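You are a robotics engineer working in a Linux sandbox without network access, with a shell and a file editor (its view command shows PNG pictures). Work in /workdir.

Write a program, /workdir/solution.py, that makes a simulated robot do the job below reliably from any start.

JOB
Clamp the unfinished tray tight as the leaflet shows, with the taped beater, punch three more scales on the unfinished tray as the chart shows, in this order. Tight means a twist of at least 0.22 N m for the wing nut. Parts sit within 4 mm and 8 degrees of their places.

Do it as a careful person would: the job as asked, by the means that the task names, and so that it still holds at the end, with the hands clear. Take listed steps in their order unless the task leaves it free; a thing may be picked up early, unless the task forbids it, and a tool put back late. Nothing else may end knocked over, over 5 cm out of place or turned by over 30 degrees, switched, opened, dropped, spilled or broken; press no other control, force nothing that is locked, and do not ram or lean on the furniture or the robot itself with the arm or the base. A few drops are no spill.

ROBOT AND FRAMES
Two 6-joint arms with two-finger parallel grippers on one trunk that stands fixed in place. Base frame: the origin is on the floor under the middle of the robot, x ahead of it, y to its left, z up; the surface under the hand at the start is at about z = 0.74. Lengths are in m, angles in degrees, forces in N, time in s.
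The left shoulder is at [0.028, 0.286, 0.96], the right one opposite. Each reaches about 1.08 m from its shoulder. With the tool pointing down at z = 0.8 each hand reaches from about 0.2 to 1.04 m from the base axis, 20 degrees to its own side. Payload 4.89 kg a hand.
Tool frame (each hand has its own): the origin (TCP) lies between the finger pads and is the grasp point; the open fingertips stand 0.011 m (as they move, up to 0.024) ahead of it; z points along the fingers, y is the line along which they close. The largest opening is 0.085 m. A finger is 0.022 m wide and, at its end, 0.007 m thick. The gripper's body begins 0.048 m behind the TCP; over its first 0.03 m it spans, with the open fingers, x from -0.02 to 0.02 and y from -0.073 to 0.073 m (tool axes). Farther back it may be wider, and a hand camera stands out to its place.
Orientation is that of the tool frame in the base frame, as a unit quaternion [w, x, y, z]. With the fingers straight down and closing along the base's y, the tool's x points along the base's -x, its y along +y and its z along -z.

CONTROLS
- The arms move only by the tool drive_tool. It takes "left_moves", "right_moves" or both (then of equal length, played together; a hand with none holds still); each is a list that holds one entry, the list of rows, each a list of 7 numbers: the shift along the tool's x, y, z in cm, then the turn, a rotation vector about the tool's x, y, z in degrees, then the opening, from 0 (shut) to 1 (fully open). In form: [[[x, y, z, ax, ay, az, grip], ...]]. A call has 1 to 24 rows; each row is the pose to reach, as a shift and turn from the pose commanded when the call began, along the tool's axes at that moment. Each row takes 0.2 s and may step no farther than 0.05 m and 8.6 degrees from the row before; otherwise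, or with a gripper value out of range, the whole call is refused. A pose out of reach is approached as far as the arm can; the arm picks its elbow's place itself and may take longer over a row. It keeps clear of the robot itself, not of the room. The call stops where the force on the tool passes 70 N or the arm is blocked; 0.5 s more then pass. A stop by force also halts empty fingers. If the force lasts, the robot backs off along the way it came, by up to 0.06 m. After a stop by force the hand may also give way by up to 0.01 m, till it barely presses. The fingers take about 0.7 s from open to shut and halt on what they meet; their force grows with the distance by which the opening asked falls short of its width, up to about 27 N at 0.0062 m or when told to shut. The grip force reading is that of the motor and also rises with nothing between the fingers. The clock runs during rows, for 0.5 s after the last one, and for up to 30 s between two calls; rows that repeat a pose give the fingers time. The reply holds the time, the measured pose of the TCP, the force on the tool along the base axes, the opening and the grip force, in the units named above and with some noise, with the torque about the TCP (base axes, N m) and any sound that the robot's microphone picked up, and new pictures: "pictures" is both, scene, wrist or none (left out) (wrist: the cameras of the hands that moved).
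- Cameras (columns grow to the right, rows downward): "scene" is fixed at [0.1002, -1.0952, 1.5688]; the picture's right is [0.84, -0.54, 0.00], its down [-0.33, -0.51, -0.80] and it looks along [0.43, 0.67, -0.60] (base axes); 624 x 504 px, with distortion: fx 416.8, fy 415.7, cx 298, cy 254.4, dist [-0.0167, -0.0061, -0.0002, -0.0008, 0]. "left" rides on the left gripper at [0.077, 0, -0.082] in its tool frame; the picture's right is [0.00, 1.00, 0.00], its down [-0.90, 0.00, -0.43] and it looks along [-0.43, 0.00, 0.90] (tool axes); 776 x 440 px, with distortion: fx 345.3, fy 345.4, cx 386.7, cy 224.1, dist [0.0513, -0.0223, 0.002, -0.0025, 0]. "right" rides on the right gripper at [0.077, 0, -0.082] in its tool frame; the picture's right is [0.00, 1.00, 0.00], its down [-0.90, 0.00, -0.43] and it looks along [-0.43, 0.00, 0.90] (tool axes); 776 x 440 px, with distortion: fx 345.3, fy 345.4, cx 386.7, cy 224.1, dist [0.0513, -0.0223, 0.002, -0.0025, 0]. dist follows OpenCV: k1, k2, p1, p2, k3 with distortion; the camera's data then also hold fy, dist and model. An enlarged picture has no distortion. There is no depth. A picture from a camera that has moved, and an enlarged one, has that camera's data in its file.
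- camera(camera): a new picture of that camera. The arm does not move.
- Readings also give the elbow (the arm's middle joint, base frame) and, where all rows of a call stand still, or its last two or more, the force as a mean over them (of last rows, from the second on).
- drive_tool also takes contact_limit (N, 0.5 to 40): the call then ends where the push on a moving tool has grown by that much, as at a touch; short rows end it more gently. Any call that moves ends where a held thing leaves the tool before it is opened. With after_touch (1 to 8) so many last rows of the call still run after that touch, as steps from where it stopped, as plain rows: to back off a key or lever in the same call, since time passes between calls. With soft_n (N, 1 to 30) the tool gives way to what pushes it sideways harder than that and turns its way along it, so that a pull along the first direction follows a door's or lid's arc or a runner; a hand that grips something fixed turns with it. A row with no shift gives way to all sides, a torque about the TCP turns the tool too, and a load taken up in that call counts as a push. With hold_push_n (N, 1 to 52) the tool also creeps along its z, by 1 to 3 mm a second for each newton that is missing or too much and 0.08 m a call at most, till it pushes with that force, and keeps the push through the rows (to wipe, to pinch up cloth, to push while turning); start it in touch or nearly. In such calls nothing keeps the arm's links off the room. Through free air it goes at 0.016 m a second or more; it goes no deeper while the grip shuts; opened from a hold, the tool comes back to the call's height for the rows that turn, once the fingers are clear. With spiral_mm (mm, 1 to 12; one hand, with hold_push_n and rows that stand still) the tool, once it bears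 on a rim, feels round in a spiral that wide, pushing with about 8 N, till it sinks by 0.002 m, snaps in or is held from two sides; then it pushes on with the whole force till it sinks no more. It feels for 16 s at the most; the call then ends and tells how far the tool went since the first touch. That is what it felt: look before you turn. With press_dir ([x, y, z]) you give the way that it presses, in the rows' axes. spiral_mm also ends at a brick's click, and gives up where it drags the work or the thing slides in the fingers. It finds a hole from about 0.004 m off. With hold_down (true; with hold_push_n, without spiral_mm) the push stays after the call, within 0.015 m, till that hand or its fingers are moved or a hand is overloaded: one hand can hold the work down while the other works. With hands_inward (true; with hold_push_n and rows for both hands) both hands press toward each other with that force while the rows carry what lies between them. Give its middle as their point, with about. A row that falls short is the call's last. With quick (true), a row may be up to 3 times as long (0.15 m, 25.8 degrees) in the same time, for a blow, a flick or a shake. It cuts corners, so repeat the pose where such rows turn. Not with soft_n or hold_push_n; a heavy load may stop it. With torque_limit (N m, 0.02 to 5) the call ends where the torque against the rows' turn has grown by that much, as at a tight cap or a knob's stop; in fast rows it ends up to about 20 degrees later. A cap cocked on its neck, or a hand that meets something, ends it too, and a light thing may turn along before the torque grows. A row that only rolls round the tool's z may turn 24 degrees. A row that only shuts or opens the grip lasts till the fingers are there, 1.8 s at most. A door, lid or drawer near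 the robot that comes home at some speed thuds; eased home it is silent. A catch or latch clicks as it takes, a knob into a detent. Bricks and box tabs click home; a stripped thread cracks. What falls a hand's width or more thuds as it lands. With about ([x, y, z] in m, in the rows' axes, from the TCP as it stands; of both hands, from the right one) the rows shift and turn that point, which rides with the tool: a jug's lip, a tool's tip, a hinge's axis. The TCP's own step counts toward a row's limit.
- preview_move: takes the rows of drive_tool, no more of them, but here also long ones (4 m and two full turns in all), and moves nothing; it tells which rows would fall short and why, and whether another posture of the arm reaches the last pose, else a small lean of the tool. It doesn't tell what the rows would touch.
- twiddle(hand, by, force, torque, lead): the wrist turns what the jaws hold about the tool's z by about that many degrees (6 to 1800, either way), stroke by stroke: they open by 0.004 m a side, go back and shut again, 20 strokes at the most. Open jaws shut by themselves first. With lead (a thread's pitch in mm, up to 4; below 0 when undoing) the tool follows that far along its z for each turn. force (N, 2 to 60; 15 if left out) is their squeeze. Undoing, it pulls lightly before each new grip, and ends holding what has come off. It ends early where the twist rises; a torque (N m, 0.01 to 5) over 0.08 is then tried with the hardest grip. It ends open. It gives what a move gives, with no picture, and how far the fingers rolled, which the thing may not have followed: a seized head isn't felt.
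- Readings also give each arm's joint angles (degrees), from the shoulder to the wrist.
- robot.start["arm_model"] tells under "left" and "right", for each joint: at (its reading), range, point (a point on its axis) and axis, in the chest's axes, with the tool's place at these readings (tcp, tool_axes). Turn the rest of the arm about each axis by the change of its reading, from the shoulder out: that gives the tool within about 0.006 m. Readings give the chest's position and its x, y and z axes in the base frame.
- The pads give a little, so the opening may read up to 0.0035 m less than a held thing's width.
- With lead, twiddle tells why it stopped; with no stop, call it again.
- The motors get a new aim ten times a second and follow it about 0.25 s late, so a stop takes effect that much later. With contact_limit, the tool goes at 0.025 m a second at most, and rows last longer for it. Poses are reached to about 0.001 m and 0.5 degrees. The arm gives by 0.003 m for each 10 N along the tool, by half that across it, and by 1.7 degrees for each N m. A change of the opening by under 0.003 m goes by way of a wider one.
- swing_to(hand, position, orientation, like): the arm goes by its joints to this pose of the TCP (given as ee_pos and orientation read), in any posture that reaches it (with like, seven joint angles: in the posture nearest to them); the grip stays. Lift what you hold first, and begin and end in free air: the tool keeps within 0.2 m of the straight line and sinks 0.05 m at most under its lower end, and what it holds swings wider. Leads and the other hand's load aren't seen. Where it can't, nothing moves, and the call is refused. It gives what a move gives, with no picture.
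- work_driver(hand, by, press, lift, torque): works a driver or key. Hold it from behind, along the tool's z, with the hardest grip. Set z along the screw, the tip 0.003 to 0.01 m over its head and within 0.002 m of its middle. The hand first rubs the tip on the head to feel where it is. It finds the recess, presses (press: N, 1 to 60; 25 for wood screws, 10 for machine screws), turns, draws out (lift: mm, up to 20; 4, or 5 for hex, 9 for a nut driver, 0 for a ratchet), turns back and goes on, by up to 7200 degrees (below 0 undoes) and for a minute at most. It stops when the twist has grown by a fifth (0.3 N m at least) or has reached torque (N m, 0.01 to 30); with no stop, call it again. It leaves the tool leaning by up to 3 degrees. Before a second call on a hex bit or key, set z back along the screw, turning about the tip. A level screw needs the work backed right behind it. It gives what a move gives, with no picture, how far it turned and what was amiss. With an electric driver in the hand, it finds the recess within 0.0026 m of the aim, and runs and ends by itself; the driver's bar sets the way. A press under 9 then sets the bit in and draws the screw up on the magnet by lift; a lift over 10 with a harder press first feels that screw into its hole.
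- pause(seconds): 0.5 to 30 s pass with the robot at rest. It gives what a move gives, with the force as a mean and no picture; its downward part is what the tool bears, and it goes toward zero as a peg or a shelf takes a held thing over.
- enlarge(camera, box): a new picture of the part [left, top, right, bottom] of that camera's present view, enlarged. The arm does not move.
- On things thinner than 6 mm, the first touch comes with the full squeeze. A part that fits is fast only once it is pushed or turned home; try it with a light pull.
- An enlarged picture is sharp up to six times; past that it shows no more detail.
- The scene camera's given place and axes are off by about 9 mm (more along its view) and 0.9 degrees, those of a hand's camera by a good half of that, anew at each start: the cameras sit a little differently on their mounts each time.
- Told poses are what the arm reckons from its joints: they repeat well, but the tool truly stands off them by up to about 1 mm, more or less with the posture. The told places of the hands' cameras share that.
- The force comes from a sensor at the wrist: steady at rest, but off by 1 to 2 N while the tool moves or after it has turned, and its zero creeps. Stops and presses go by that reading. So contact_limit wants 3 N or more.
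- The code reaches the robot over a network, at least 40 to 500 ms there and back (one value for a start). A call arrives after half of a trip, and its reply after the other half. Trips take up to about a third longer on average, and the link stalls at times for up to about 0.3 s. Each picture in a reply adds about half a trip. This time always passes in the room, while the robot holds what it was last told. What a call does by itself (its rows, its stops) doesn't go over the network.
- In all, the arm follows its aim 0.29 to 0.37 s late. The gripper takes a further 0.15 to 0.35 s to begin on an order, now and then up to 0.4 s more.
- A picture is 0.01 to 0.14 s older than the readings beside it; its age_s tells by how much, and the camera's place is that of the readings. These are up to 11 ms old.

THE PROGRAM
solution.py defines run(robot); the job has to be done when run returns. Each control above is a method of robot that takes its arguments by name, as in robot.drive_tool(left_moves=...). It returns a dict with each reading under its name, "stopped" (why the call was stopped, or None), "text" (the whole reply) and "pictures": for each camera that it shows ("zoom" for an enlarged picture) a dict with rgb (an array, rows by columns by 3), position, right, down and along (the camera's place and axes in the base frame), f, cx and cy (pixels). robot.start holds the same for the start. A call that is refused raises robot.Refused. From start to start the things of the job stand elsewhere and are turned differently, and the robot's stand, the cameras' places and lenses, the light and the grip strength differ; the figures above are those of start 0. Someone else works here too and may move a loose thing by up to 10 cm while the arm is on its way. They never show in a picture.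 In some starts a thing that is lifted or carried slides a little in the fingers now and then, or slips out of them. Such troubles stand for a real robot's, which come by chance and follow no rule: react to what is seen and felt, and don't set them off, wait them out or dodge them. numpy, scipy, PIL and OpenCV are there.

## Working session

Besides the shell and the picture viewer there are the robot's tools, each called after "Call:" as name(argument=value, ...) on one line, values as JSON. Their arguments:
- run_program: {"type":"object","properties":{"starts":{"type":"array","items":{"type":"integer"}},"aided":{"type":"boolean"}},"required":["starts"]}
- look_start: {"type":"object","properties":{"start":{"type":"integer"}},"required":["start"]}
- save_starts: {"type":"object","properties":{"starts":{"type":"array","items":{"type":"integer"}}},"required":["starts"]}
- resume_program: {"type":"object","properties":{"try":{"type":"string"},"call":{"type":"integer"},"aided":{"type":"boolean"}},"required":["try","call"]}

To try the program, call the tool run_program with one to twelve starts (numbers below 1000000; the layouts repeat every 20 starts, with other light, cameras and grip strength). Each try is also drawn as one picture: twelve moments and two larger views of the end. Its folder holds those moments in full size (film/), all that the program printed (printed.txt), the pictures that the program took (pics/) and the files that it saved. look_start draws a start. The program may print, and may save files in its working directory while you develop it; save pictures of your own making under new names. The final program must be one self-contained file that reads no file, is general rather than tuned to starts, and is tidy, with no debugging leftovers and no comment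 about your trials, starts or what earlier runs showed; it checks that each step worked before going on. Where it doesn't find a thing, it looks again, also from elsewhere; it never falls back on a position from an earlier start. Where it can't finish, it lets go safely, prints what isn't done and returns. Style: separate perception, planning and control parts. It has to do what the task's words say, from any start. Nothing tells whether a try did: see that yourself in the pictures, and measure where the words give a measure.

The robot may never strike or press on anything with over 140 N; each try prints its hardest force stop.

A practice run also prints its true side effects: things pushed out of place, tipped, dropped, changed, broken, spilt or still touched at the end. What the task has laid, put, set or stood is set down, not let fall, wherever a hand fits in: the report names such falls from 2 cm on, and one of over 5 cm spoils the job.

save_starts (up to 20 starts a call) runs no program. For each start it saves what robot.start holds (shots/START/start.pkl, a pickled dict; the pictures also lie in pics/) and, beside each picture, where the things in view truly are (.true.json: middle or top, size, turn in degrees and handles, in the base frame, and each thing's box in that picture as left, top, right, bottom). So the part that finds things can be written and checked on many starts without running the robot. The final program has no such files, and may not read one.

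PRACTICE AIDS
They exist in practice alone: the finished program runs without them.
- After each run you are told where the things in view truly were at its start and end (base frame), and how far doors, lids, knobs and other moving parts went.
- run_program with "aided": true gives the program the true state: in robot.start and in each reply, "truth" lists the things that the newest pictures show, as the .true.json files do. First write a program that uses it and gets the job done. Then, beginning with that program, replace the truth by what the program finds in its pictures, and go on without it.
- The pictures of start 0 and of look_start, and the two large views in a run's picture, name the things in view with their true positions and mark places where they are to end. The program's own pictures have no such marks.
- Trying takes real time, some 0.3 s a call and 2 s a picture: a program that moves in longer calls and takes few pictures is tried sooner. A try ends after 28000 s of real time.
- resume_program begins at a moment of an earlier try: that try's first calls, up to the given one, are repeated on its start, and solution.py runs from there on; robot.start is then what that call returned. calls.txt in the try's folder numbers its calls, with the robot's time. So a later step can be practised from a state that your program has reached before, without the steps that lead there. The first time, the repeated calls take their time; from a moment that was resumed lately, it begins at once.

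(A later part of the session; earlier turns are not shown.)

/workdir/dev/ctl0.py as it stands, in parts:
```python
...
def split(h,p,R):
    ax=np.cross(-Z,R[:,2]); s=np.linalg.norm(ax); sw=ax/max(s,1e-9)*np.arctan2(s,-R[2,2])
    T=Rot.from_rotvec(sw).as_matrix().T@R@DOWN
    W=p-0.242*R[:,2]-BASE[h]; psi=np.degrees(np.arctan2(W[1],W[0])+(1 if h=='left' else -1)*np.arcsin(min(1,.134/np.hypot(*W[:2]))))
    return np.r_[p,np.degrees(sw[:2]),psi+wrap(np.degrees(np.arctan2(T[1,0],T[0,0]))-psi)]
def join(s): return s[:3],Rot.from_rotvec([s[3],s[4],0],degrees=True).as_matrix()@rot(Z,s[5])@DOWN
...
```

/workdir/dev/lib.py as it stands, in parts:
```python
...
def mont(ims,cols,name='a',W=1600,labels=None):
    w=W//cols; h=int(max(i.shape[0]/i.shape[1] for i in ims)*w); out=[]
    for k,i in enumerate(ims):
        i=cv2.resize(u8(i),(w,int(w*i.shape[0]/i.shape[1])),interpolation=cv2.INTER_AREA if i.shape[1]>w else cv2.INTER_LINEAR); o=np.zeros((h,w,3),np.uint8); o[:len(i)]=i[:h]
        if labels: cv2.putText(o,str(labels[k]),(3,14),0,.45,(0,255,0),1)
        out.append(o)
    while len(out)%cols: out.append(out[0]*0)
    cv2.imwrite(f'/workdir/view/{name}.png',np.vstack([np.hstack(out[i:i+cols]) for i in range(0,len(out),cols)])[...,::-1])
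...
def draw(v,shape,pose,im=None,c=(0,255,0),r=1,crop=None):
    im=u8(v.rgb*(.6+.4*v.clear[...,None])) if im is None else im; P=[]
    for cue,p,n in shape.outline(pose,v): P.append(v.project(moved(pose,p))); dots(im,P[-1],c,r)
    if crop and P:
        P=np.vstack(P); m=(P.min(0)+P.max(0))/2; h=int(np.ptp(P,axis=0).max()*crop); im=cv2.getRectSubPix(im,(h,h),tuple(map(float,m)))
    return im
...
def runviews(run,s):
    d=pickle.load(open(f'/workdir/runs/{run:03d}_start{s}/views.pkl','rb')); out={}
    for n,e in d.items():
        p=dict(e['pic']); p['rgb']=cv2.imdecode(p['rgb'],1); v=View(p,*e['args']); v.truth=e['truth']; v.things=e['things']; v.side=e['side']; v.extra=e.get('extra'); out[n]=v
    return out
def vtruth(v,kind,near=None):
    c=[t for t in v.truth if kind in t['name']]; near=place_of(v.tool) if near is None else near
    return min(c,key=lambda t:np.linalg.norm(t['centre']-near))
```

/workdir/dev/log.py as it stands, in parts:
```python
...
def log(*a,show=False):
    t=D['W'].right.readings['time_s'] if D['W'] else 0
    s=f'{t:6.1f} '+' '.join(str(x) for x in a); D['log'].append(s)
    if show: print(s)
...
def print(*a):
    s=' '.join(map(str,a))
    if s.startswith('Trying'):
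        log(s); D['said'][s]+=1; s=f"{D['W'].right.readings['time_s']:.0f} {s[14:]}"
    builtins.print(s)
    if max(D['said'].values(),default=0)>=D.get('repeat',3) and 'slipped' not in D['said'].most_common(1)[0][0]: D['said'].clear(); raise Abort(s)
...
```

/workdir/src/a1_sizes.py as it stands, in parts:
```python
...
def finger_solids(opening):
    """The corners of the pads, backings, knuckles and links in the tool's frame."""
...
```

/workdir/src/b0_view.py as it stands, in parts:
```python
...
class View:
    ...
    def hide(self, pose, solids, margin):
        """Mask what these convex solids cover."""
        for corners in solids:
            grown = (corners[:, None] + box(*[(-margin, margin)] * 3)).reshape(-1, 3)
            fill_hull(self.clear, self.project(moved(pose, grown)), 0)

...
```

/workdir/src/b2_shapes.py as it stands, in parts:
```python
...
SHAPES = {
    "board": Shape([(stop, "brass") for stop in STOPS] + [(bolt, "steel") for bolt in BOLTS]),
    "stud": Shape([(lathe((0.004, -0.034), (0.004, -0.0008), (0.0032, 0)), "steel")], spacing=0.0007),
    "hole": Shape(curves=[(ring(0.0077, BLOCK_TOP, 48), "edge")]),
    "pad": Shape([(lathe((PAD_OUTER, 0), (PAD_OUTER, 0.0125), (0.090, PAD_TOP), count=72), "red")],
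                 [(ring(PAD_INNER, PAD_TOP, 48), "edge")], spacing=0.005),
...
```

```bash
cd /workdir/dev; export OMP_NUM_THREADS=1; cat > nuts.py <<'E'
import pickle,sys,numpy as np
for s in sys.argv[2:]:
    d=pickle.load(open(f'../runs/{sys.argv[1]}_start{s}/views.pkl','rb')); L=open(f'../runs/{sys.argv[1]}_start{s}/log.txt').readlines()
    print(s,[' '.join(l.split()[1:]) for l in L if 'run_down' in l])
    for l in L:
        if '  nut ' in l:
            n=max(k for k in d if k<=int(l.split()[2])); print(l.split()[0],n,*[f"{t['name'].split()[-1]} {np.round(np.array(t['centre'][1:])*1000).astype(int)} {t['yaw']:.0f} |" for t in d[n]['truth'] if t['name'].split()[-1] in('tray','nut','pad')])
E
python nuts.py 043 0 19 13
```

```text
0 ['run_down 179 True -22.5', 'run_down 211 True -22.8', 'run_down 221 True -22.8']
345.1 151 pad [-130  777] -168 | tray [-130  805] -89 | nut [ 49 858] 150 | nut [-309  858] -120 |
446.4 181 pad [-130  777] -168 | tray [-130  805] -89 | nut [ 49 851] -143 | nut [-309  858] -120 |
553.9 213 pad [-130  777] -168 | tray [-130  805] -89 | nut [ 49 851] -143 | nut [-309  851] -143 |
574.4 223 pad [-130  777] -168 | tray [-130  805] -89 | nut [ 49 851] 122 | nut [-309  851] -143 |
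742.0 343 pad [-130  777] -168 | tray [-130  805] -89 | nut [ 49 851] 89 | nut [-309  851] -143 |
892.7 459 pad [-130  777] -168 | tray [-129  805] -89 | nut [ 49 851] 76 | nut [-309  851] -143 |
1012.5 536 pad [-130  777] -168 | tray [-129  805] -89 | nut [ 49 851] 68 | nut [-309  851] -143 |
1169.0 669 pad [-130  777] -168 | tray [-129  805] -89 | nut [ 49 851] 59 | nut [-309  851] -142 |
1315.7 793 pad [-129  777] -168 | tray [-128  805] -90 | nut [ 49 850] 50 | nut [-309  851] -142 |
1450.0 908 pad [-129  777] -168 | tray [-127  805] -90 | nut [ 49 850] 44 | nut [-309  851] -142 |
1580.6 1017 pad [-129  777] -168 | tray [-126  805] -90 | nut [ 49 850] 38 | nut [-309  851] -142 |
19 ['run_down 196 True -22.5', 'run_down 222 True -21.2', 'run_down 232 True -22.8']
407.2 168 pad [-78 777] 82 | tray [-80 805] -90 | nut [ 99 858] -30 | nut [-259  858] 120 |
515.3 198 pad [-78 777] 82 | tray [-80 805] -90 | nut [ 99 851] 40 | nut [-259  858] 120 |
608.0 224 pad [-78 777] 82 | tray [-80 805] -90 | nut [ 99 851] 40 | nut [-259  852] 115 |
630.9 234 pad [-78 777] 82 | tray [-80 805] -90 | nut [ 99 851] -72 | nut [-259  852] 115 |
841.5 391 pad [-77 777] 82 | tray [-77 805] -91 | nut [ 99 850] -127 | nut [-259  852] 115 |
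998.3 506 pad [-77 777] 81 | tray [-75 805] -91 | nut [ 99 850] -141 | nut [-259  852] 115 |
1133.2 608 pad [-77 777] 82 | tray [-75 805] -91 | nut [ 99 850] -152 | nut [-259  852] 115 |
1253.8 698 pad [-77 777] 82 | tray [-75 805] -91 | nut [ 99 850] -161 | nut [-259  852] 115 |
1362.5 779 pad [-78 777] 82 | tray [-75 805] -90 | nut [ 99 850] -168 | nut [-259  852] 115 |
1675.7 1034 pad [-78 777] 82 | tray [-75 805] -90 | nut [ 99 850] 175 | nut [-259  852] 116 |
1967.7 1271 pad [-79 777] 82 | tray [-75 805] -90 | nut [ 99 850] 163 | nut [-259  852] 116 |
13 ['run_down 170 True -19.4', 'run_down 188 True -18.2', 'run_down 206 True -22.9']
349.3 150 pad [-131  777] 88 | tray [-129  805] -90 | nut [ 49 858] 120 | nut [-309  858] 89 |
418.2 172 pad [-131  777] 88 | tray [-129  805] -90 | nut [ 49 854] -12 | nut [-309  858] 89 |
472.0 190 pad [-131  777] 88 | tray [-129  805] -90 | nut [ 49 854] -12 | nut [-309  855] -66 |
524.6 208 pad [-131  777] 88 | tray [-129  806] -90 | nut [ 49 851] 73 | nut [-309  855] -66 |
647.4 290 pad [-130  777] 88 | tray [-124  807] -90 | nut [ 49 850] -19 | nut [-309  855] -66 |
798.6 379 pad [-131  777] 88 | tray [-124  807] -91 | nut [ 49 850] -38 | nut [-309  855] -66 |
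1040.0 587 pad [-133  777] 88 | tray [-124  807] -91 | nut [ 49 850] -48 | nut [-309  855] -66 |
1164.2 653 pad [-133  777] 88 | tray [-124  807] -91 | nut [ 49 850] -48 | nut [-309  855] -66 |
1390.2 851 pad [-133  777] 87 | tray [-124  807] -91 | nut [ 49 850] -48 | nut [-309  855] -66 |
1516.7 920 pad [-133  777] 87 | tray [-124  807] -91 | nut [ 49 850] -48 | nut [-309  855] -66 |
1743.8 1118 pad [-133  777] 87 | tray [-124  807] -91 | nut [ 49 850] -48 | nut [-309  855] -66 |
```

```bash
cd /workdir; for s in 7 8; do echo S$s; sed -n '/inspect.*tray.*784/,$p' runs/043_start$s/log.txt | grep -v "contact_limit" | cut -c1-175 | head -75; done
```

```text
S7
 173.3  inspect 65 tray 1.21 (457.4,-76.4,784.0 y-91.2 t0.0) err[0.4 0.6 0. ] yaw0.8 tilt 0.0/0 
 173.3 put 65 (455.0,-79.7,784.0 y-90.0 t0.0) 
 181.8  confirm 68 beater 0.60 (520.3,182.4,740.0 y-14.1 t0.0) err[-0.7  0.4  0. ] yaw-0.1 tilt 0.0/0 
 186.4   touch False left [0.  0.  0.3] F [ 0.4 -0.8 -0.4]
 188.7 take 71 beater (508.9,189.4,770.8 y168.3 t162.7) w 0.0488 cost 7 
 201.3  load 75 beater slid [ 0.6 -0.4 -0.6] 0.2 err[-0.6  1.   0. ] yaw0.0 tilt 0.2/0
 205.4   touch True left [-0.3 -0.2  8.6] F [ 0.4 -0.3 -3.5]
 208.6  confirm 80 beater 0.52 (520.6,-771.6,740.0 y-45.1 t0.0) err[-0.4  0.4  0. ] yaw-0.1 tilt 0.0/0 
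 208.6 put 80 (520.0,-770.0,740.0 y-45.0 t0.0) 
 208.6 == checkpoint tools80 80
 208.6 Trying again: the beater lay badly.
 213.3  confirm 83 beater 0.66 (520.8,-771.3,740.0 y-44.9 t0.0) err[-0.2  0.7  0. ] yaw0.1 tilt 0.0/0 
 217.8   touch False left [-0.2  0.3 -0.7] F [-0.1 -0.5  0.8]
 220.1 take 86 beater (506.6,-756.9,763.5 y135.3 t179.8) w 0.0468 cost 0 
 228.4  confirm 89 punch 0.63 (638.7,79.9,748.0 y0.0 t0.0) err[-0.3 -0.1  0. ] yaw0.0 tilt 0.0/2 
 232.9   touch False left [ 0.2  0.  -0.1] F [0.2 0.  0.2]
 234.3 take 92 punch (638.9,79.9,846.0 y-179.8 t179.6) w 0.01 cost 0 
 244.5  confirm 98 punch 0.80 (638.7,79.8,748.0 y-45.0 t0.2) err[-0.4 -0.1 -0. ] yaw0.0 tilt 0.2/2 
 249.0   touch False left [ 0.3 -0.2  0. ] F [ 0.2 -0.1 -0.1]
 250.6 take 101 punch (632.1,86.6,815.0 y135.3 t124.9) w 0.0124 cost 0 
 252.8 == checkpoint tools102 102
 264.4  cut 107 0.00
 264.4  cut 107 0.78
 272.4  punch 112 0.02 off [-1.6  0.4 -0.1] moved [-0.9  0.8 -0.2] tie [-0.7  0.9] err[ 2.5  0.2 -0.1] yaw0.5 tilt 2.1/2 F [-0.7  0.1  3.6]
 278.6  punch 117 0.00 off [ 0.1 -1.3 -0. ] moved [-0.3 -1.1 -0.3] tie [-0.6  0.8] err[ 0.5  0.1 -0. ] yaw0.5 tilt 2.0/1 F [-0.5 -1.1  2.9]
 284.5  punch 122 0.00 off [-2.1 -0.6  0. ] moved [-1.6 -0.3  0.2] tie [-0.7  0.9] err[ 0.2 -0.  -0. ] yaw0.5 tilt 2.6/3 F [-0.6 -0.1  3.5]
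 290.5  punch 127 0.00 off [-0.3 -1.  -0. ] moved [-0.5 -0.3  0.2] tie [-0.6  0.9] err[-0.6 -0.6 -0. ] yaw0.3 tilt 1.6/5 F [-0.4  0.   3.2]
 296.4  punch 132 0.04 off [-0.3 -0.4 -0.1] moved [-0.8 -0.1 -0.1] tie [-0.7  0.9] err[ 1.3  1.8 -0.1] yaw-0.3 tilt 2.2/7 F [-0.2  0.5  3.5]
 296.4  load 133 beater slid [-0.4  0.1  1.6] 0.9 err[ 0.3 -0.1 -1.1] yaw-0.4 tilt 1.2/1
 311.4 strike 138 
 311.4  punch 139 0.05 off [-3.1 -0.1  0.1] moved [-1.6  0.  -0. ] tie [-0.3  0.8] err[1.7 2.4 0.1] yaw-0.2 tilt 1.3/7 F [-0.3  0.2  4.3]
 319.4  punch 144 0.00 off [2.8 0.4 0. ] moved [ 3.1 -0.  -0. ] tie [-0.4  0.8] err[ 0.3 -0.3  0. ] yaw0.5 tilt 0.5/6 F [-0.1  0.1  3. ]
 325.3  punch 149 0.00 off [-0.9  0.2  0.1] moved [-1.2 -0.4  0.1] tie [-0.4  0.8] err[-0.5  0.4  0.1] yaw0.6 tilt 1.5/5 F [0.1 0.1 2.9]
 331.2  punch 154 0.00 off [ 4.7  0.1 -0.1] moved [ 5.6  0.4 -0.1] tie [-0.4  0.8] err[-3.3 -5.2 -0.1] yaw0.2 tilt 1.3/6 F [0.5 0.4 3.3]
 337.2  punch 159 0.01 off [ 1.4 -0.5  0. ] moved [ 1.7 -0.4 -0.1] tie [-0.4  0.8] err[-4.6 -7.2  0. ] yaw0.5 tilt 0.4/8 F [0.1 0.6 3.2]
 343.1  punch 164 0.01 off [ 0.7  0.5 -0. ] moved [ 0.5 -0.1 -0. ] tie [-0.4  0.8] err[-4.9 -7.2 -0. ] yaw0.6 tilt 0.6/8 F [0.1 0.5 3.1]
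 343.1 Trying again: the punch has slid in the fingers.
 354.7  load 168 punch slid [-10.1   0.1  15.7] 23.7 err[ 6.1 -4.6 -2.4] yaw-0.4 tilt 24.0/8
 359.8   touch True left [ 0.   0.6 39.8] F [ 0.5 -0.5  0.9]
 378.6   touch True left [ 0.1  0.  39.9] F [0.4 0.2 1.4]
 378.6 put 172 (640.2,80.5,748.0 y-45.0 t0.0) !the punch does not go down into its place
 391.2   touch True left [-0.1  0.3 68.9] F [0.  0.  0.8]
 409.6  load 183 beater slid [-2.  -0.4  1.2] 1.6 err[-0.3 -0.  -0.6] yaw-0.4 tilt 1.5/1
 413.8   touch True left [0.  0.1 7.6] F [-0.6  1.1 -2.1]
 417.0  confirm 188 beater 0.79 (527.1,201.8,740.0 y-14.1 t0.0) err[-0.9 -0.2  0. ] yaw-0.1 tilt 0.0/0 
 417.0 put 188 (526.4,200.8,740.0 y-14.3 t0.0) 
 427.0  inspect 193 punch 0.30 LOST err[-46.6  -3.1 -21.7] yaw-177.4 tilt 0.3/90 
 446.6  inspect 203 punch 0.63 (805.5,71.6,746.6 y131.5 t90.0) err[-2.3  4.6  0.6] yaw-0.5 tilt 90.0/90 
 446.6 search 203 punch (805.5,71.6,746.6 y131.5 t90.0) err[-2.3  4.6  0.6] yaw-0.5 tilt 90.0/90 
 462.4  confirm 208 punch 0.24 (805.5,71.6,746.6 y131.5 t90.0) err[-2.3  4.6  0.6] yaw-0.5 tilt 90.0/90 !the punch is no longer where it was
 462.4 take 208 punch (764.1,119.1,824.1 y131.3 t164.7) w 0.0304 cost 0 !the punch is no longer where it was
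 462.4 Trying again: the punch is no longer where it was.
 480.8  inspect 215 punch 0.42 LOST err[-2.3  4.6  0.6] yaw-0.5 tilt 90.0/90 
 493.9  inspect 223 punch 0.73 (744.8,138.7,752.0 y-149.7 t94.5) err[1.2 0.5 2.3] yaw78.3 tilt 94.5/90 
 493.9 search 223 punch (744.8,138.7,752.0 y-149.7 t94.5) err[1.2 0.5 2.3] yaw78.3 tilt 94.5/90 
 503.5  confirm 226 punch 0.62 (742.9,140.0,752.0 y-149.7 t94.5) err[-0.7  1.7  2.3] yaw78.3 tilt 94.5/90 
 508.0   touch False left [-0.1 -0.4  0.1] F [-0.5 -0.3  0.6]
 510.0 take 229 punch (763.7,108.0,766.2 y-15.0 t145.1) w 0.0128 cost 15 
 522.8  load 234 punch slid [ 8.2 -0.1 15.5] 6.4 err[ -3.5 -14.5  -1.6] yaw2.9 tilt 89.1/91
 527.5   touch False left [0.5 0.2 1.2] F [0.9 1.4 3.2]
 531.2  confirm 239 punch 0.79 (716.0,-50.1,755.9 y153.7 t94.5) err[ 0.3 -1.6  6.1] yaw78.7 tilt 94.5/90 
 531.2 put 239 (735.2,-77.6,755.9 y120.3 t94.5) 
 536.4  confirm 241 punch 0.51 (715.7,-50.3,755.9 y152.3 t94.5) err[-1.  -1.5  6.1] yaw77.3 tilt 94.5/90 
 541.0   touch False left [-0.   0.1 -0.4] F [-0.5 -0.6 -0.4]
 543.0 take 244 punch (703.0,-96.4,766.5 y-136.6 t179.8) w 0.0124 cost 15 
 546.2  load 247 punch slid [ 5.1 -0.2  7.2] 17.7 err[-5.5 -5.7 11. ] yaw148.2 tilt 79.3/90
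 550.4   touch True left [ 0.5 -0.1 15.3] F [ 0.  -0.9 -0.8]
 569.2   touch True left [ 0.4  0.6 13.1] F [1.  0.2 0. ]
 569.2 put 251 (711.6,26.4,755.9 y153.7 t94.5) !the punch does not go down into its place
 569.2 Trying again: the punch does not go down into its place.
 581.0   touch True left [ 1.2  0.6 26.6] F [0.3 1.  0.8]
 594.4  inspect 260 punch 0.64 (679.1,-41.0,746.6 y45.5 t90.0) err[5.7 5.2 0.6] yaw0.5 tilt 90.0/90 
 603.6  confirm 262 punch 0.74 (677.6,-39.9,746.6 y43.9 t90.0) err[5.2 5.4 0.6] yaw-1.1 tilt 90.0/90 
 608.1   touch False left [ 0.1  0.3 -0.3] F [0.5 0.1 0.6]
 609.6 take 265 punch (719.6,0.6,766.4 y-136.4 t179.5) w 0.0128 cost 0 
S8
 244.6  inspect 94 tray 1.25 (455.2,-133.9,784.0 y-87.7 t0.0) err[1.2 0.1 0. ] yaw0.3 tilt 0.0/0 
 244.6 put 94 (455.3,-130.2,784.0 y-90.0 t0.0) 
 252.5  confirm 97 beater 0.75 (525.3,149.4,740.0 y-7.8 t0.0) err[ 1.3 -0.6  0. ] yaw0.2 tilt 0.0/0 
 257.2   touch False left [-0.4 -0.4 -0. ] F [-0.1 -0.1 -0.6]
 259.6 take 100 beater (507.0,151.7,765.8 y172.0 t170.0) w 0.0469 cost 0 
 276.0  confirm 105 punch 0.60 (639.1,29.9,748.0 y-0.1 t0.0) err[ 0.1 -0.1  0. ] yaw-0.1 tilt 0.0/2 
 280.7   touch False left [0.  0.5 0. ] F [-0.5  0.2  0.1]
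 282.4 take 108 punch (639.2,30.4,846.0 y180.0 t179.6) w 0.0099 cost 0 
 293.2  confirm 114 punch 0.78 (639.0,29.6,748.0 y-44.8 t0.3) err[-0.2 -0.3 -0. ] yaw0.2 tilt 0.3/2 
 297.9   touch False left [ 0.7  0.1 -0.4] F [ 0.  -0.2 -0.2]
 299.6 take 117 punch (632.4,36.7,814.4 y135.2 t124.9) w 0.0122 cost 0 
 301.8 == checkpoint tools118 118
 313.5  cut 123 0.00
 313.5  cut 123 0.00
 321.9  punch 128 0.00 off [-1.3  0.1 -0. ] moved [-1.4  0.2 -0.1] tie [-0.8  0.8] err[ 0.7  0.1 -0. ] yaw-0.7 tilt 1.9/2 F [-0.1  0.4  2.7]
 328.3  punch 133 0.00 off [-0.7 -0.3 -0. ] moved [-0.6 -0.5  0.1] tie [-0.6  0.8] err[ 0.5 -0.6 -0. ] yaw-0.9 tilt 1.2/3 F [-0.8  0.   3. ]
 334.6  punch 138 0.00 off [-1.1 -0.8  0. ] moved [-0.5 -0.1 -0.1] tie [-0.6  0.8] err[ 0.4 -1.1 -0. ] yaw0.0 tilt 1.3/5 F [-0.1 -0.3  2.8]
 340.9  punch 143 0.00 off [ 0.1 -0.3 -0. ] moved [-0.6 -0.5  0.1] tie [-0.8  0.8] err[-0.4 -1.1 -0. ] yaw0.2 tilt 1.0/6 F [-0.2  0.6  2.8]
 340.9  load 144 beater slid [ 1.  -0.3  3.9] 2.3 err[ 0.2 -0.6 -3.2] yaw0.2 tilt 7.8/9
 356.0 strike 149 
 356.0  punch 150 0.00 off [ 0.3 -0.7  0. ] moved [ 0.6 -0.4 -0.2] tie [-0.7  0.8] err[ 0.6 -2.  -0. ] yaw-0.8 tilt 1.2/6 F [-0.4  0.4  4.5]
 356.0  load 151 beater slid [-0.7  0.1  3.7] 3.4 err[ 0.1 -1.2 -2.7] yaw0.5 tilt 4.2/5
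 371.1 strike 156 
 371.1  punch 157 0.00 off [ 1.3 -0.7  0. ] moved [ 1.7 -0.2  0. ] tie [-0.5  0.9] err[ 1.  -1.8 -0. ] yaw-0.8 tilt 2.2/7 F [0.2 0.7 4.2]
 379.5  punch 162 0.00 off [ 0.   0.6 -0. ] moved [-0.1 -0.3 -0.5] tie [-0.5  1. ] err[ 1.3 -2.2 -0. ] yaw-0.1 tilt 0.7/7 F [0.2 0.7 3.1]
 379.5  load 163 beater slid [-1.5 -0.  -1.6] 3.9 err[ 0.2 -1.6 -2.9] yaw-0.3 tilt 7.7/9
 394.7 strike 168 
 396.6  cut 170 0.00
 396.6  cut 170 0.83
 405.1  punch 175 0.00 off [ 0.8  0.6 -0. ] moved [ 0.5  0.  -0.1] tie [-0.8  1. ] err[ 1.1 -2.2 -0. ] yaw-0.0 tilt 0.6/9 F [-0.6  0.8  2.6]
 411.4  punch 180 0.00 off [-0.2  0.  -0. ] moved [ 0.1 -0.1  0. ] tie [-0.8  1. ] err[ 1.1 -2.6 -0. ] yaw0.0 tilt 0.7/9 F [-0.2  0.3  2.8]
 411.4  load 181 beater slid [ 0.5  0.1 13. ] 8.4 err[ 0.7 -1.1 -3. ] yaw-0.4 tilt 0.7/1
 426.9 strike 186 
 426.9  punch 187 0.00 off [-0.6 -0.5 -0. ] moved [-0.1 -0.5 -0.1] tie [-0.6  0.8] err[ 1.9 -2.4 -0. ] yaw-0.0 tilt 1.0/9 F [-0.3  0.2  3.7]
 426.9  load 188 beater slid [-0.8  0.1 -1.3] 3.3 err[ 1.  -0.5 -3.8] yaw0.4 tilt 2.8/4
 439.1    call 193 [] stopped in row 9 (right hand): the held thing left the tool; the commanded pose is now the measured one 
 441.6    call 194 ['seconds']  ['heard: thud, thud, thud']
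 443.3 strike 194 !the beater slipped out of the fingers
 443.3 Trying again: the beater slipped out of the fingers.
 454.3  load 198 punch slid [-0.2 -0.4  0.2] 0.0 err[ 3.   0.1 -0.2] yaw-0.1 tilt 0.2/10
 458.3   touch True left [-0.1 -0.1 44.8] F [0.1 0.1 0. ]
 458.3    call 201 ['hold_push_n', 'spiral_mm', 'press_dir'] stopped in row 2 (left hand): it sank and bears again, or is held from two sides; the commanded pose is now th 
 472.9   touch True left [ 0.1  0.  24.5] F [ 1.4 -0.3  1.1]
 472.9 put 202 (640.6,29.9,748.0 y-45.1 t0.0) !the punch does not go down into its place
 485.3   touch True left [-1.   0.  65.9] F [ 0.2 -0.5  0.7]
 507.3  inspect 215 punch 0.53 (734.2,30.5,746.6 y148.7 t90.0) err[ 2.2 -0.5  0.6] yaw-89.3 tilt 90.0/90 
 512.8  confirm 217 punch 0.45 (734.2,30.5,746.6 y148.7 t90.0) err[ 2.2 -0.5  0.6] yaw-89.3 tilt 90.0/90 !the punch is no longer where it was
 512.8 take 217 punch (693.6,54.6,821.4 y179.9 t179.9) w 0.0694 cost 15 !the punch is no longer where it was
 512.8 Trying again: the punch is no longer where it was.
 523.3  inspect 222 punch 0.55 (734.0,30.5,746.6 y148.5 t90.0) err[ 2.1 -0.4  0.6] yaw-89.5 tilt 90.0/90 
 528.9  confirm 224 punch 0.49 (733.7,31.8,746.6 y149.0 t90.0) err[1.5 0.5 0.6] yaw-89.0 tilt 90.0/90 
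 533.6   touch False left [-0.4  0.4 -0.2] F [-0.6 -0.8  0. ]
 535.5 take 227 punch (690.5,65.6,768.2 y-179.8 t178.5) w 0.0129 cost 15 
 535.5    call 228 [] stopped in row 15 (right hand): the held thing left the tool; the commanded pose is now the measured one 
 541.2 put 229 (710.9,-165.1,746.6 y148.5 t90.0) !the punch slipped out of the fingers
 541.2 Trying again: the punch slipped out of the fingers.
 553.3  inspect 235 punch 0.01 LOST err[-106.3 -106.7  127.4] yaw-176.0 tilt 90.7/90 
 573.5  inspect 245 punch 0.58 (756.3,-8.0,746.6 y-53.5 t90.0) err[ 4.9 -6.6 -0.4] yaw-145.5 tilt 90.0/90 
 573.5 search 245 punch (756.3,-8.0,746.6 y-53.5 t90.0) err[ 4.9 -6.6 -0.4] yaw-145.5 tilt 90.0/90 
 588.2  confirm 249 punch 0.65 (756.1,-7.6,746.6 y-54.1 t90.0) err[ 4.2 -6.5 -0.4] yaw-146.1 tilt 90.0/90 
 593.0   touch False left [0.4 0.4 0.4] F [ 0.   0.  -0.5]
 594.6 take 252 punch (779.9,-39.4,768.7 y-54.0 t139.8) w 0.0122 cost 0 
 605.1  load 256 punch slid [-0.2 -0.3 -0.2] 0.0 err[-0.7 -7.1 -0. ] yaw-21.3 tilt 90.0/90
 609.2   touch True left [-0.1 -0.3  7.8] F [ 0.8 -0.2  0.7]
 612.7  confirm 261 punch 0.72 (677.7,-63.2,746.6 y-98.6 t90.0) err[-0.5 -7.6 -0.4] yaw-179.6 tilt 90.0/90 
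 612.7 put 261 (677.1,-62.5,746.6 y-98.5 t90.0) 
 619.8  confirm 264 punch 0.75 (677.8,-63.1,746.6 y-98.6 t90.0) err[-0.5 -7.6 -0.4] yaw-179.6 tilt 90.0/90 
 624.5   touch False left [0.1 0.2 0.3] F [ 0.  -0.4  0.4]
 626.2 take 267 punch (671.9,-102.3,768.4 y-98.9 t140.1) w 0.0122 cost 0 
 631.3  load 271 punch slid [ 22.5  -0.  -21.4] 26.2 err[ 0.1 -6.5 10. ] yaw-80.2 tilt 116.3/90
 635.1   touch True left [-0.1 -1.2 22.2] F [0.4 1.4 0.8]
 654.9   touch True left [-0.4  0.2 15.1] F [ 0.1 -1.3  1.9]
 654.9 put 275 (677.2,-62.5,746.6 y-98.6 t90.0) !the punch does not go down into its place
 654.9 Trying again: the punch does not go down into its place.
 669.8   touch True left [ 0.3  0.3 21.2] F [0.4 0.2 1.3]
```

```bash
cd /workdir/dev; export OMP_NUM_THREADS=1; python - <<'E'
from lib import *
ims=[];lab=[]
for s,ns in((7,(112,132,168,262,98)),(8,(128,123,170,217))):
  V=runviews(43,s)
  for n in ns:
    v=V[n]; p=[p for k,p in v.things if k=='punch'][0]
    if v.extra: v.hide(v.extra['holder'],finger_solids(v.extra['width']),.001)
    v.rgb=255*(v.rgb/255)**.7
    ims.append(draw(v,SHAPES['punch'],p,r=.7)); lab.append(f'{s} {n} ')
mont(ims,3,labels=lab); print(vtruth(v,'punch'))
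E
```

```text
{'name': 'orange punch', 'centre': [0.691, 0.056, 0.746], 'size': [0.013, 0.013, 0.096], 'yaw': -122.0, 'tilt': 90, 'foot_top_z': [0.74, 0.753]}
```

View /workdir/view/a.png

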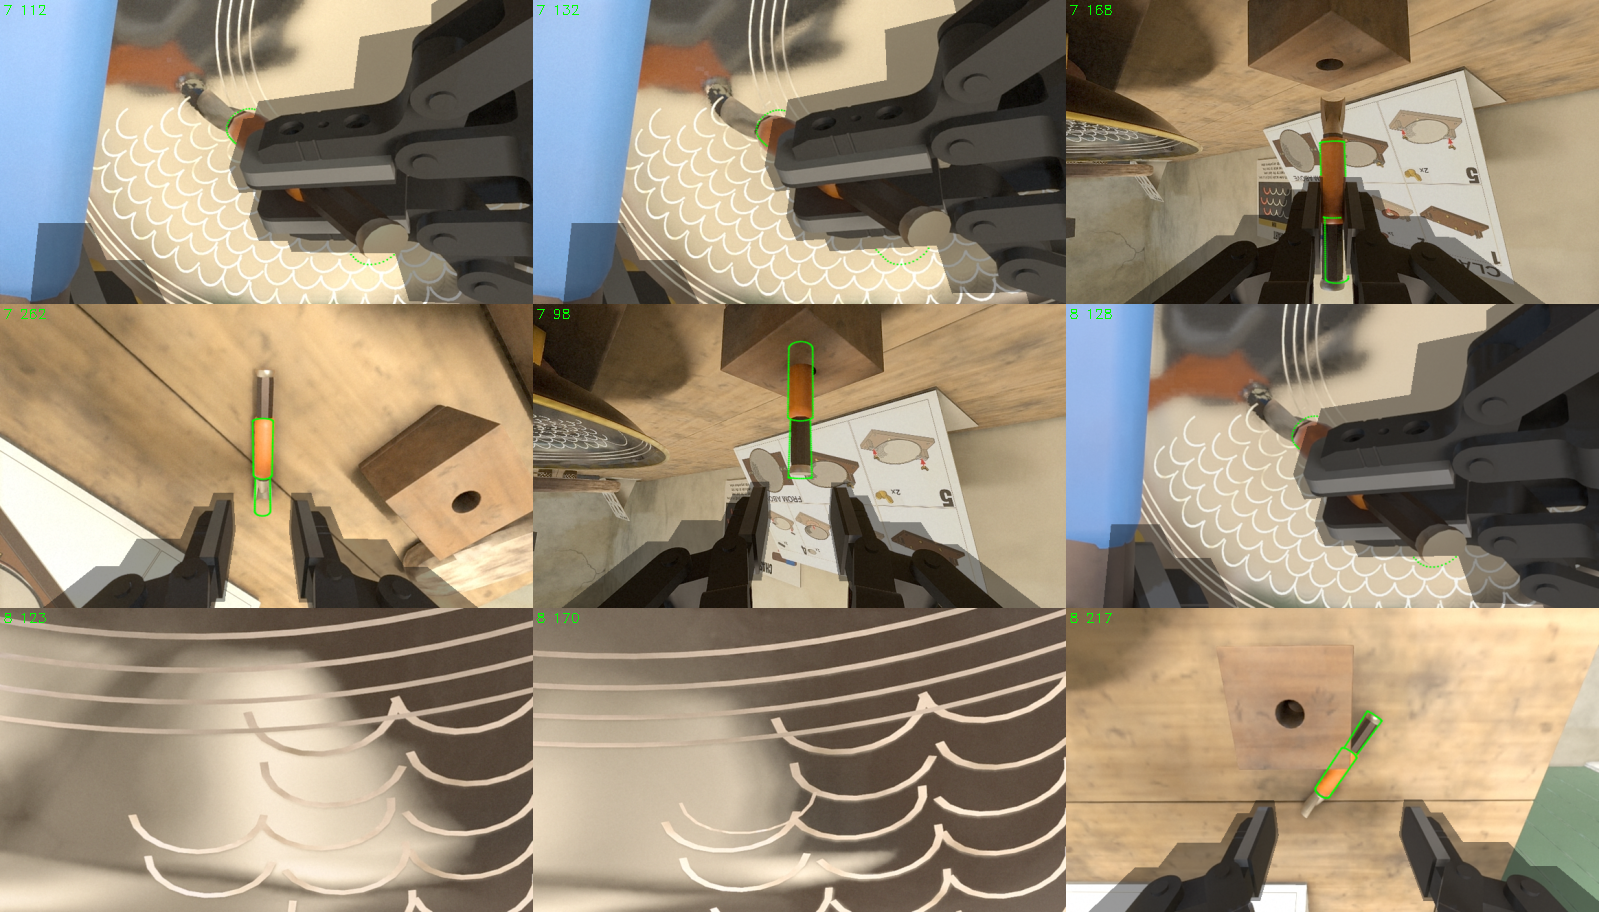

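```bash
cd /workdir; for s in 2 6 3 10 12; do echo S$s; grep -v "contact_limit" runs/043_start$s/log.txt | tail -14 | cut -c1-190; done; tail -22 runs/043_start6/calls.txt | cut -c1-220
```

```text
S2
 200.9  confirm 70 beater 0.48 (549.9,181.0,740.0 y166.3 t0.0) err[ 9.9 -2.   0. ] yaw-0.7 tilt 0.0/0 
 200.9 take 70 beater (489.2,213.7,824.6 y-8.8 t156.2) w 0.0703 cost 5 !the beater lies otherwise than planned for
 200.9 == checkpoint tools70 70
 200.9 Trying again: the beater lies otherwise than planned for.
 209.6  confirm 74 beater 0.49 (540.9,183.4,740.0 y166.4 t0.0) err[0.9 0.4 0. ] yaw-0.6 tilt 0.0/0 
 209.6 take 74 beater (505.6,208.8,822.0 y-13.6 t166.0) w 0.0604 cost 7 !the beater lies otherwise than planned for
 209.6 == checkpoint tools74 74
 209.6 Trying again: the beater lies otherwise than planned for.
 216.9  confirm 77 beater 0.47 (550.1,181.0,740.0 y166.4 t0.0) err[10.1 -2.   0. ] yaw-0.6 tilt 0.0/0 
 216.9 take 77 beater (490.2,214.0,824.6 y-8.3 t155.9) w 0.0703 cost 5 !the beater lies otherwise than planned for
 216.9 == checkpoint tools77 77
 216.9 Trying again: the beater lies otherwise than planned for.
 216.9 ABORT
 216.9 end calls 77 cpu 46
S6
 172.0 == checkpoint tools64 64
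 172.0 Trying again: there is no clear way for the right hand.
 172.0 put 64 (392.4,229.1,740.0 y-0.9 t0.0) !there is no clear way for the right hand
 179.7   touch !a move was refused: row 1 steps farther than a row can; nothing moved left [  0.4  -0.2 274.3] F [-0.1  0.  -0.2]
 179.7 take 67 beater (315.2,27.0,1014.3 y40.1 t122.6) w 0.0647 cost 0 !there is no clear way for the right hand
 179.7 == checkpoint tools67 67
 179.7 Trying again: there is no clear way for the right hand.
 179.7 put 67 (392.4,229.1,740.0 y-0.9 t0.0) !there is no clear way for the right hand
 183.0   touch !a move was refused: row 1 steps farther than a row can; nothing moved left [ -0.2  -0.1 272.3] F [-0.2 -0.1  0.3]
 183.0 take 69 beater (315.0,26.9,1012.3 y39.9 t122.5) w 0.0647 cost 0 !there is no clear way for the right hand
 183.0 == checkpoint tools69 69
 183.0 Trying again: there is no clear way for the right hand.
 183.0 ABORT
 183.0 end calls 69 cpu 40
S3
 131.0  confirm 48 nut 0.90 (396.9,-91.9,740.0 y85.8 t0.0) err[-0.1 -0.9  0.2] yaw-0.2 tilt 0.0/0 
 135.3   touch False left [ 0.1  0.2 -0.2] F [ 0.   0.  -0.1]
 137.3 take 51 nut (397.0,-91.7,767.7 y175.5 t179.7) w 0.0451 cost 0 
 137.3    call 52 [] stopped in row 16 (right hand): the held thing left the tool; the commanded pose is now the measured one 
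 142.8 put 53 (820.0,-230.0,740.0 y90.0 t0.0) !the nut slipped out of the fingers
 142.8 Trying again: the nut slipped out of the fingers.
 169.4  inspect 65 nut 0.56 (548.5,-146.6,792.3 y58.1 t131.5) err[ 2.6  1.6 -4.4] yaw-21.9 tilt 131.5/51 
 169.4 search 65 nut (548.5,-146.6,792.3 y58.1 t131.5) err[ 2.6  1.6 -4.4] yaw-21.9 tilt 131.5/51 
 169.4 Trying again: there is no way to take the nut.
 169.4 Trying again: there is no way to take the nut.
 169.4 Trying again: there is no way to take the nut.
 169.4 == checkpoint lay_tray 65
 169.4 ABORT
 169.4 end calls 65 cpu 61
S10
 230.3  confirm 86 beater 0.13 (489.1,-104.9,847.6 y-108.4 t48.6) err[-8.6 -4.5 21.5] yaw-3.4 tilt 48.6/10 !the beater is no longer where it was
 230.3 take 86 beater (511.9,-132.0,905.0 y-107.8 t138.6) w 0.0383 cost 7 !the beater is no longer where it was
 230.3 == checkpoint tools86 86
 230.3 Trying again: the beater is no longer where it was.
 256.1  inspect 97 beater 0.54 (493.8,-100.4,840.4 y-107.3 t76.5) err[-7.3  0.4  7.9] yaw-2.3 tilt 76.5/10 
 256.1 search 97 beater (493.8,-100.4,840.4 y-107.3 t76.5) err[-7.3  0.4  7.9] yaw-2.3 tilt 76.5/10 
 256.1 == checkpoint tools97 97
 256.1 Trying again: there is no way to take the beater.
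 256.1 == checkpoint tools97 97
 256.1 Trying again: there is no way to take the beater.
 256.1 == checkpoint tools97 97
 256.1 Trying again: there is no way to take the beater.
 256.1 ABORT
 256.1 end calls 97 cpu 72
S12
 110.3 Trying again: the pad is no longer where it was.
 133.7  inspect 46 pad 0.95 (811.9,-169.9,742.0 y5.1 t0.9) err[ 1.  -0.9  2. ] yaw75.1 tilt 0.9/0 
 133.7 search 46 pad (811.9,-169.9,742.0 y5.1 t0.9) err[ 1.  -0.9  2. ] yaw75.1 tilt 0.9/0 
 140.3  confirm 48 pad 0.80 (812.2,-170.4,742.0 y11.2 t0.9) err[ 1.3 -1.4  2. ] yaw81.2 tilt 0.9/0 
 140.3 take 48 pad (818.1,-236.6,819.0 y-175.0 t179.8) w 0.0692 cost 0 !the pad lies otherwise than planned for
 140.3 Trying again: the pad lies otherwise than planned for.
 147.2  confirm 51 pad 0.72 (811.9,-169.9,742.0 y17.3 t0.9) err[ 1.  -0.9  2. ] yaw87.3 tilt 0.9/0 
 147.2 take 51 pad (825.0,-236.3,818.6 y-168.7 t179.3) w 0.0692 cost 0 !the pad lies otherwise than planned for
 147.2 Trying again: the pad lies otherwise than planned for.
 154.3  confirm 54 pad 0.71 (812.0,-169.8,742.0 y25.1 t0.9) err[ 1.1 -0.8  2. ] yaw95.1 tilt 0.9/0 
 154.3 take 54 pad (832.1,-233.6,819.4 y-162.6 t179.3) w 0.0692 cost 0 !the pad lies otherwise than planned for
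 154.3 Trying again: the pad lies otherwise than planned for.
 154.3 ABORT
 154.3 end calls 54 cpu 48
43 122.8 s drive_tool
44 126.2 s drive_tool
45 127.7 s drive_tool
46 129.7 s drive_tool
47 129.9 s enlarge
48 136.9 s drive_tool
49 139.4 s drive_tool
50 139.7 s enlarge
51 141.6 s drive_tool
52 144.3 s drive_tool
53 145.8 s drive_tool
54 152.8 s drive_tool
55 158.1 s drive_tool
56 161.5 s drive_tool
57 163.6 s drive_tool
58 164.7 s drive_tool
59 166.1 s drive_tool
60 169.3 s drive_tool
61 172.0 s drive_tool
62 178.3 s drive_tool
63 179.7 s drive_tool
64 183.0 s drive_tool
```

```bash
cd /workdir/dev; export OMP_NUM_THREADS=1; python - <<'E'
from lib import *
ims=[];lab=[]
for s,k,c in((2,'beater',3),(3,'nut',2),(10,'beater',4)):
  V=runviews(43,s)
  for n in sorted(V)[-c:]:
    v=V[n]; im=None
    for kk,p in v.things:
        if kk==k: im=draw(v,SHAPES[k],p,im,r=1)
    ims.append(im); lab.append(f'{s} {n} ')
mont(ims,3,labels=lab)
E
```

```text
(no output)
```

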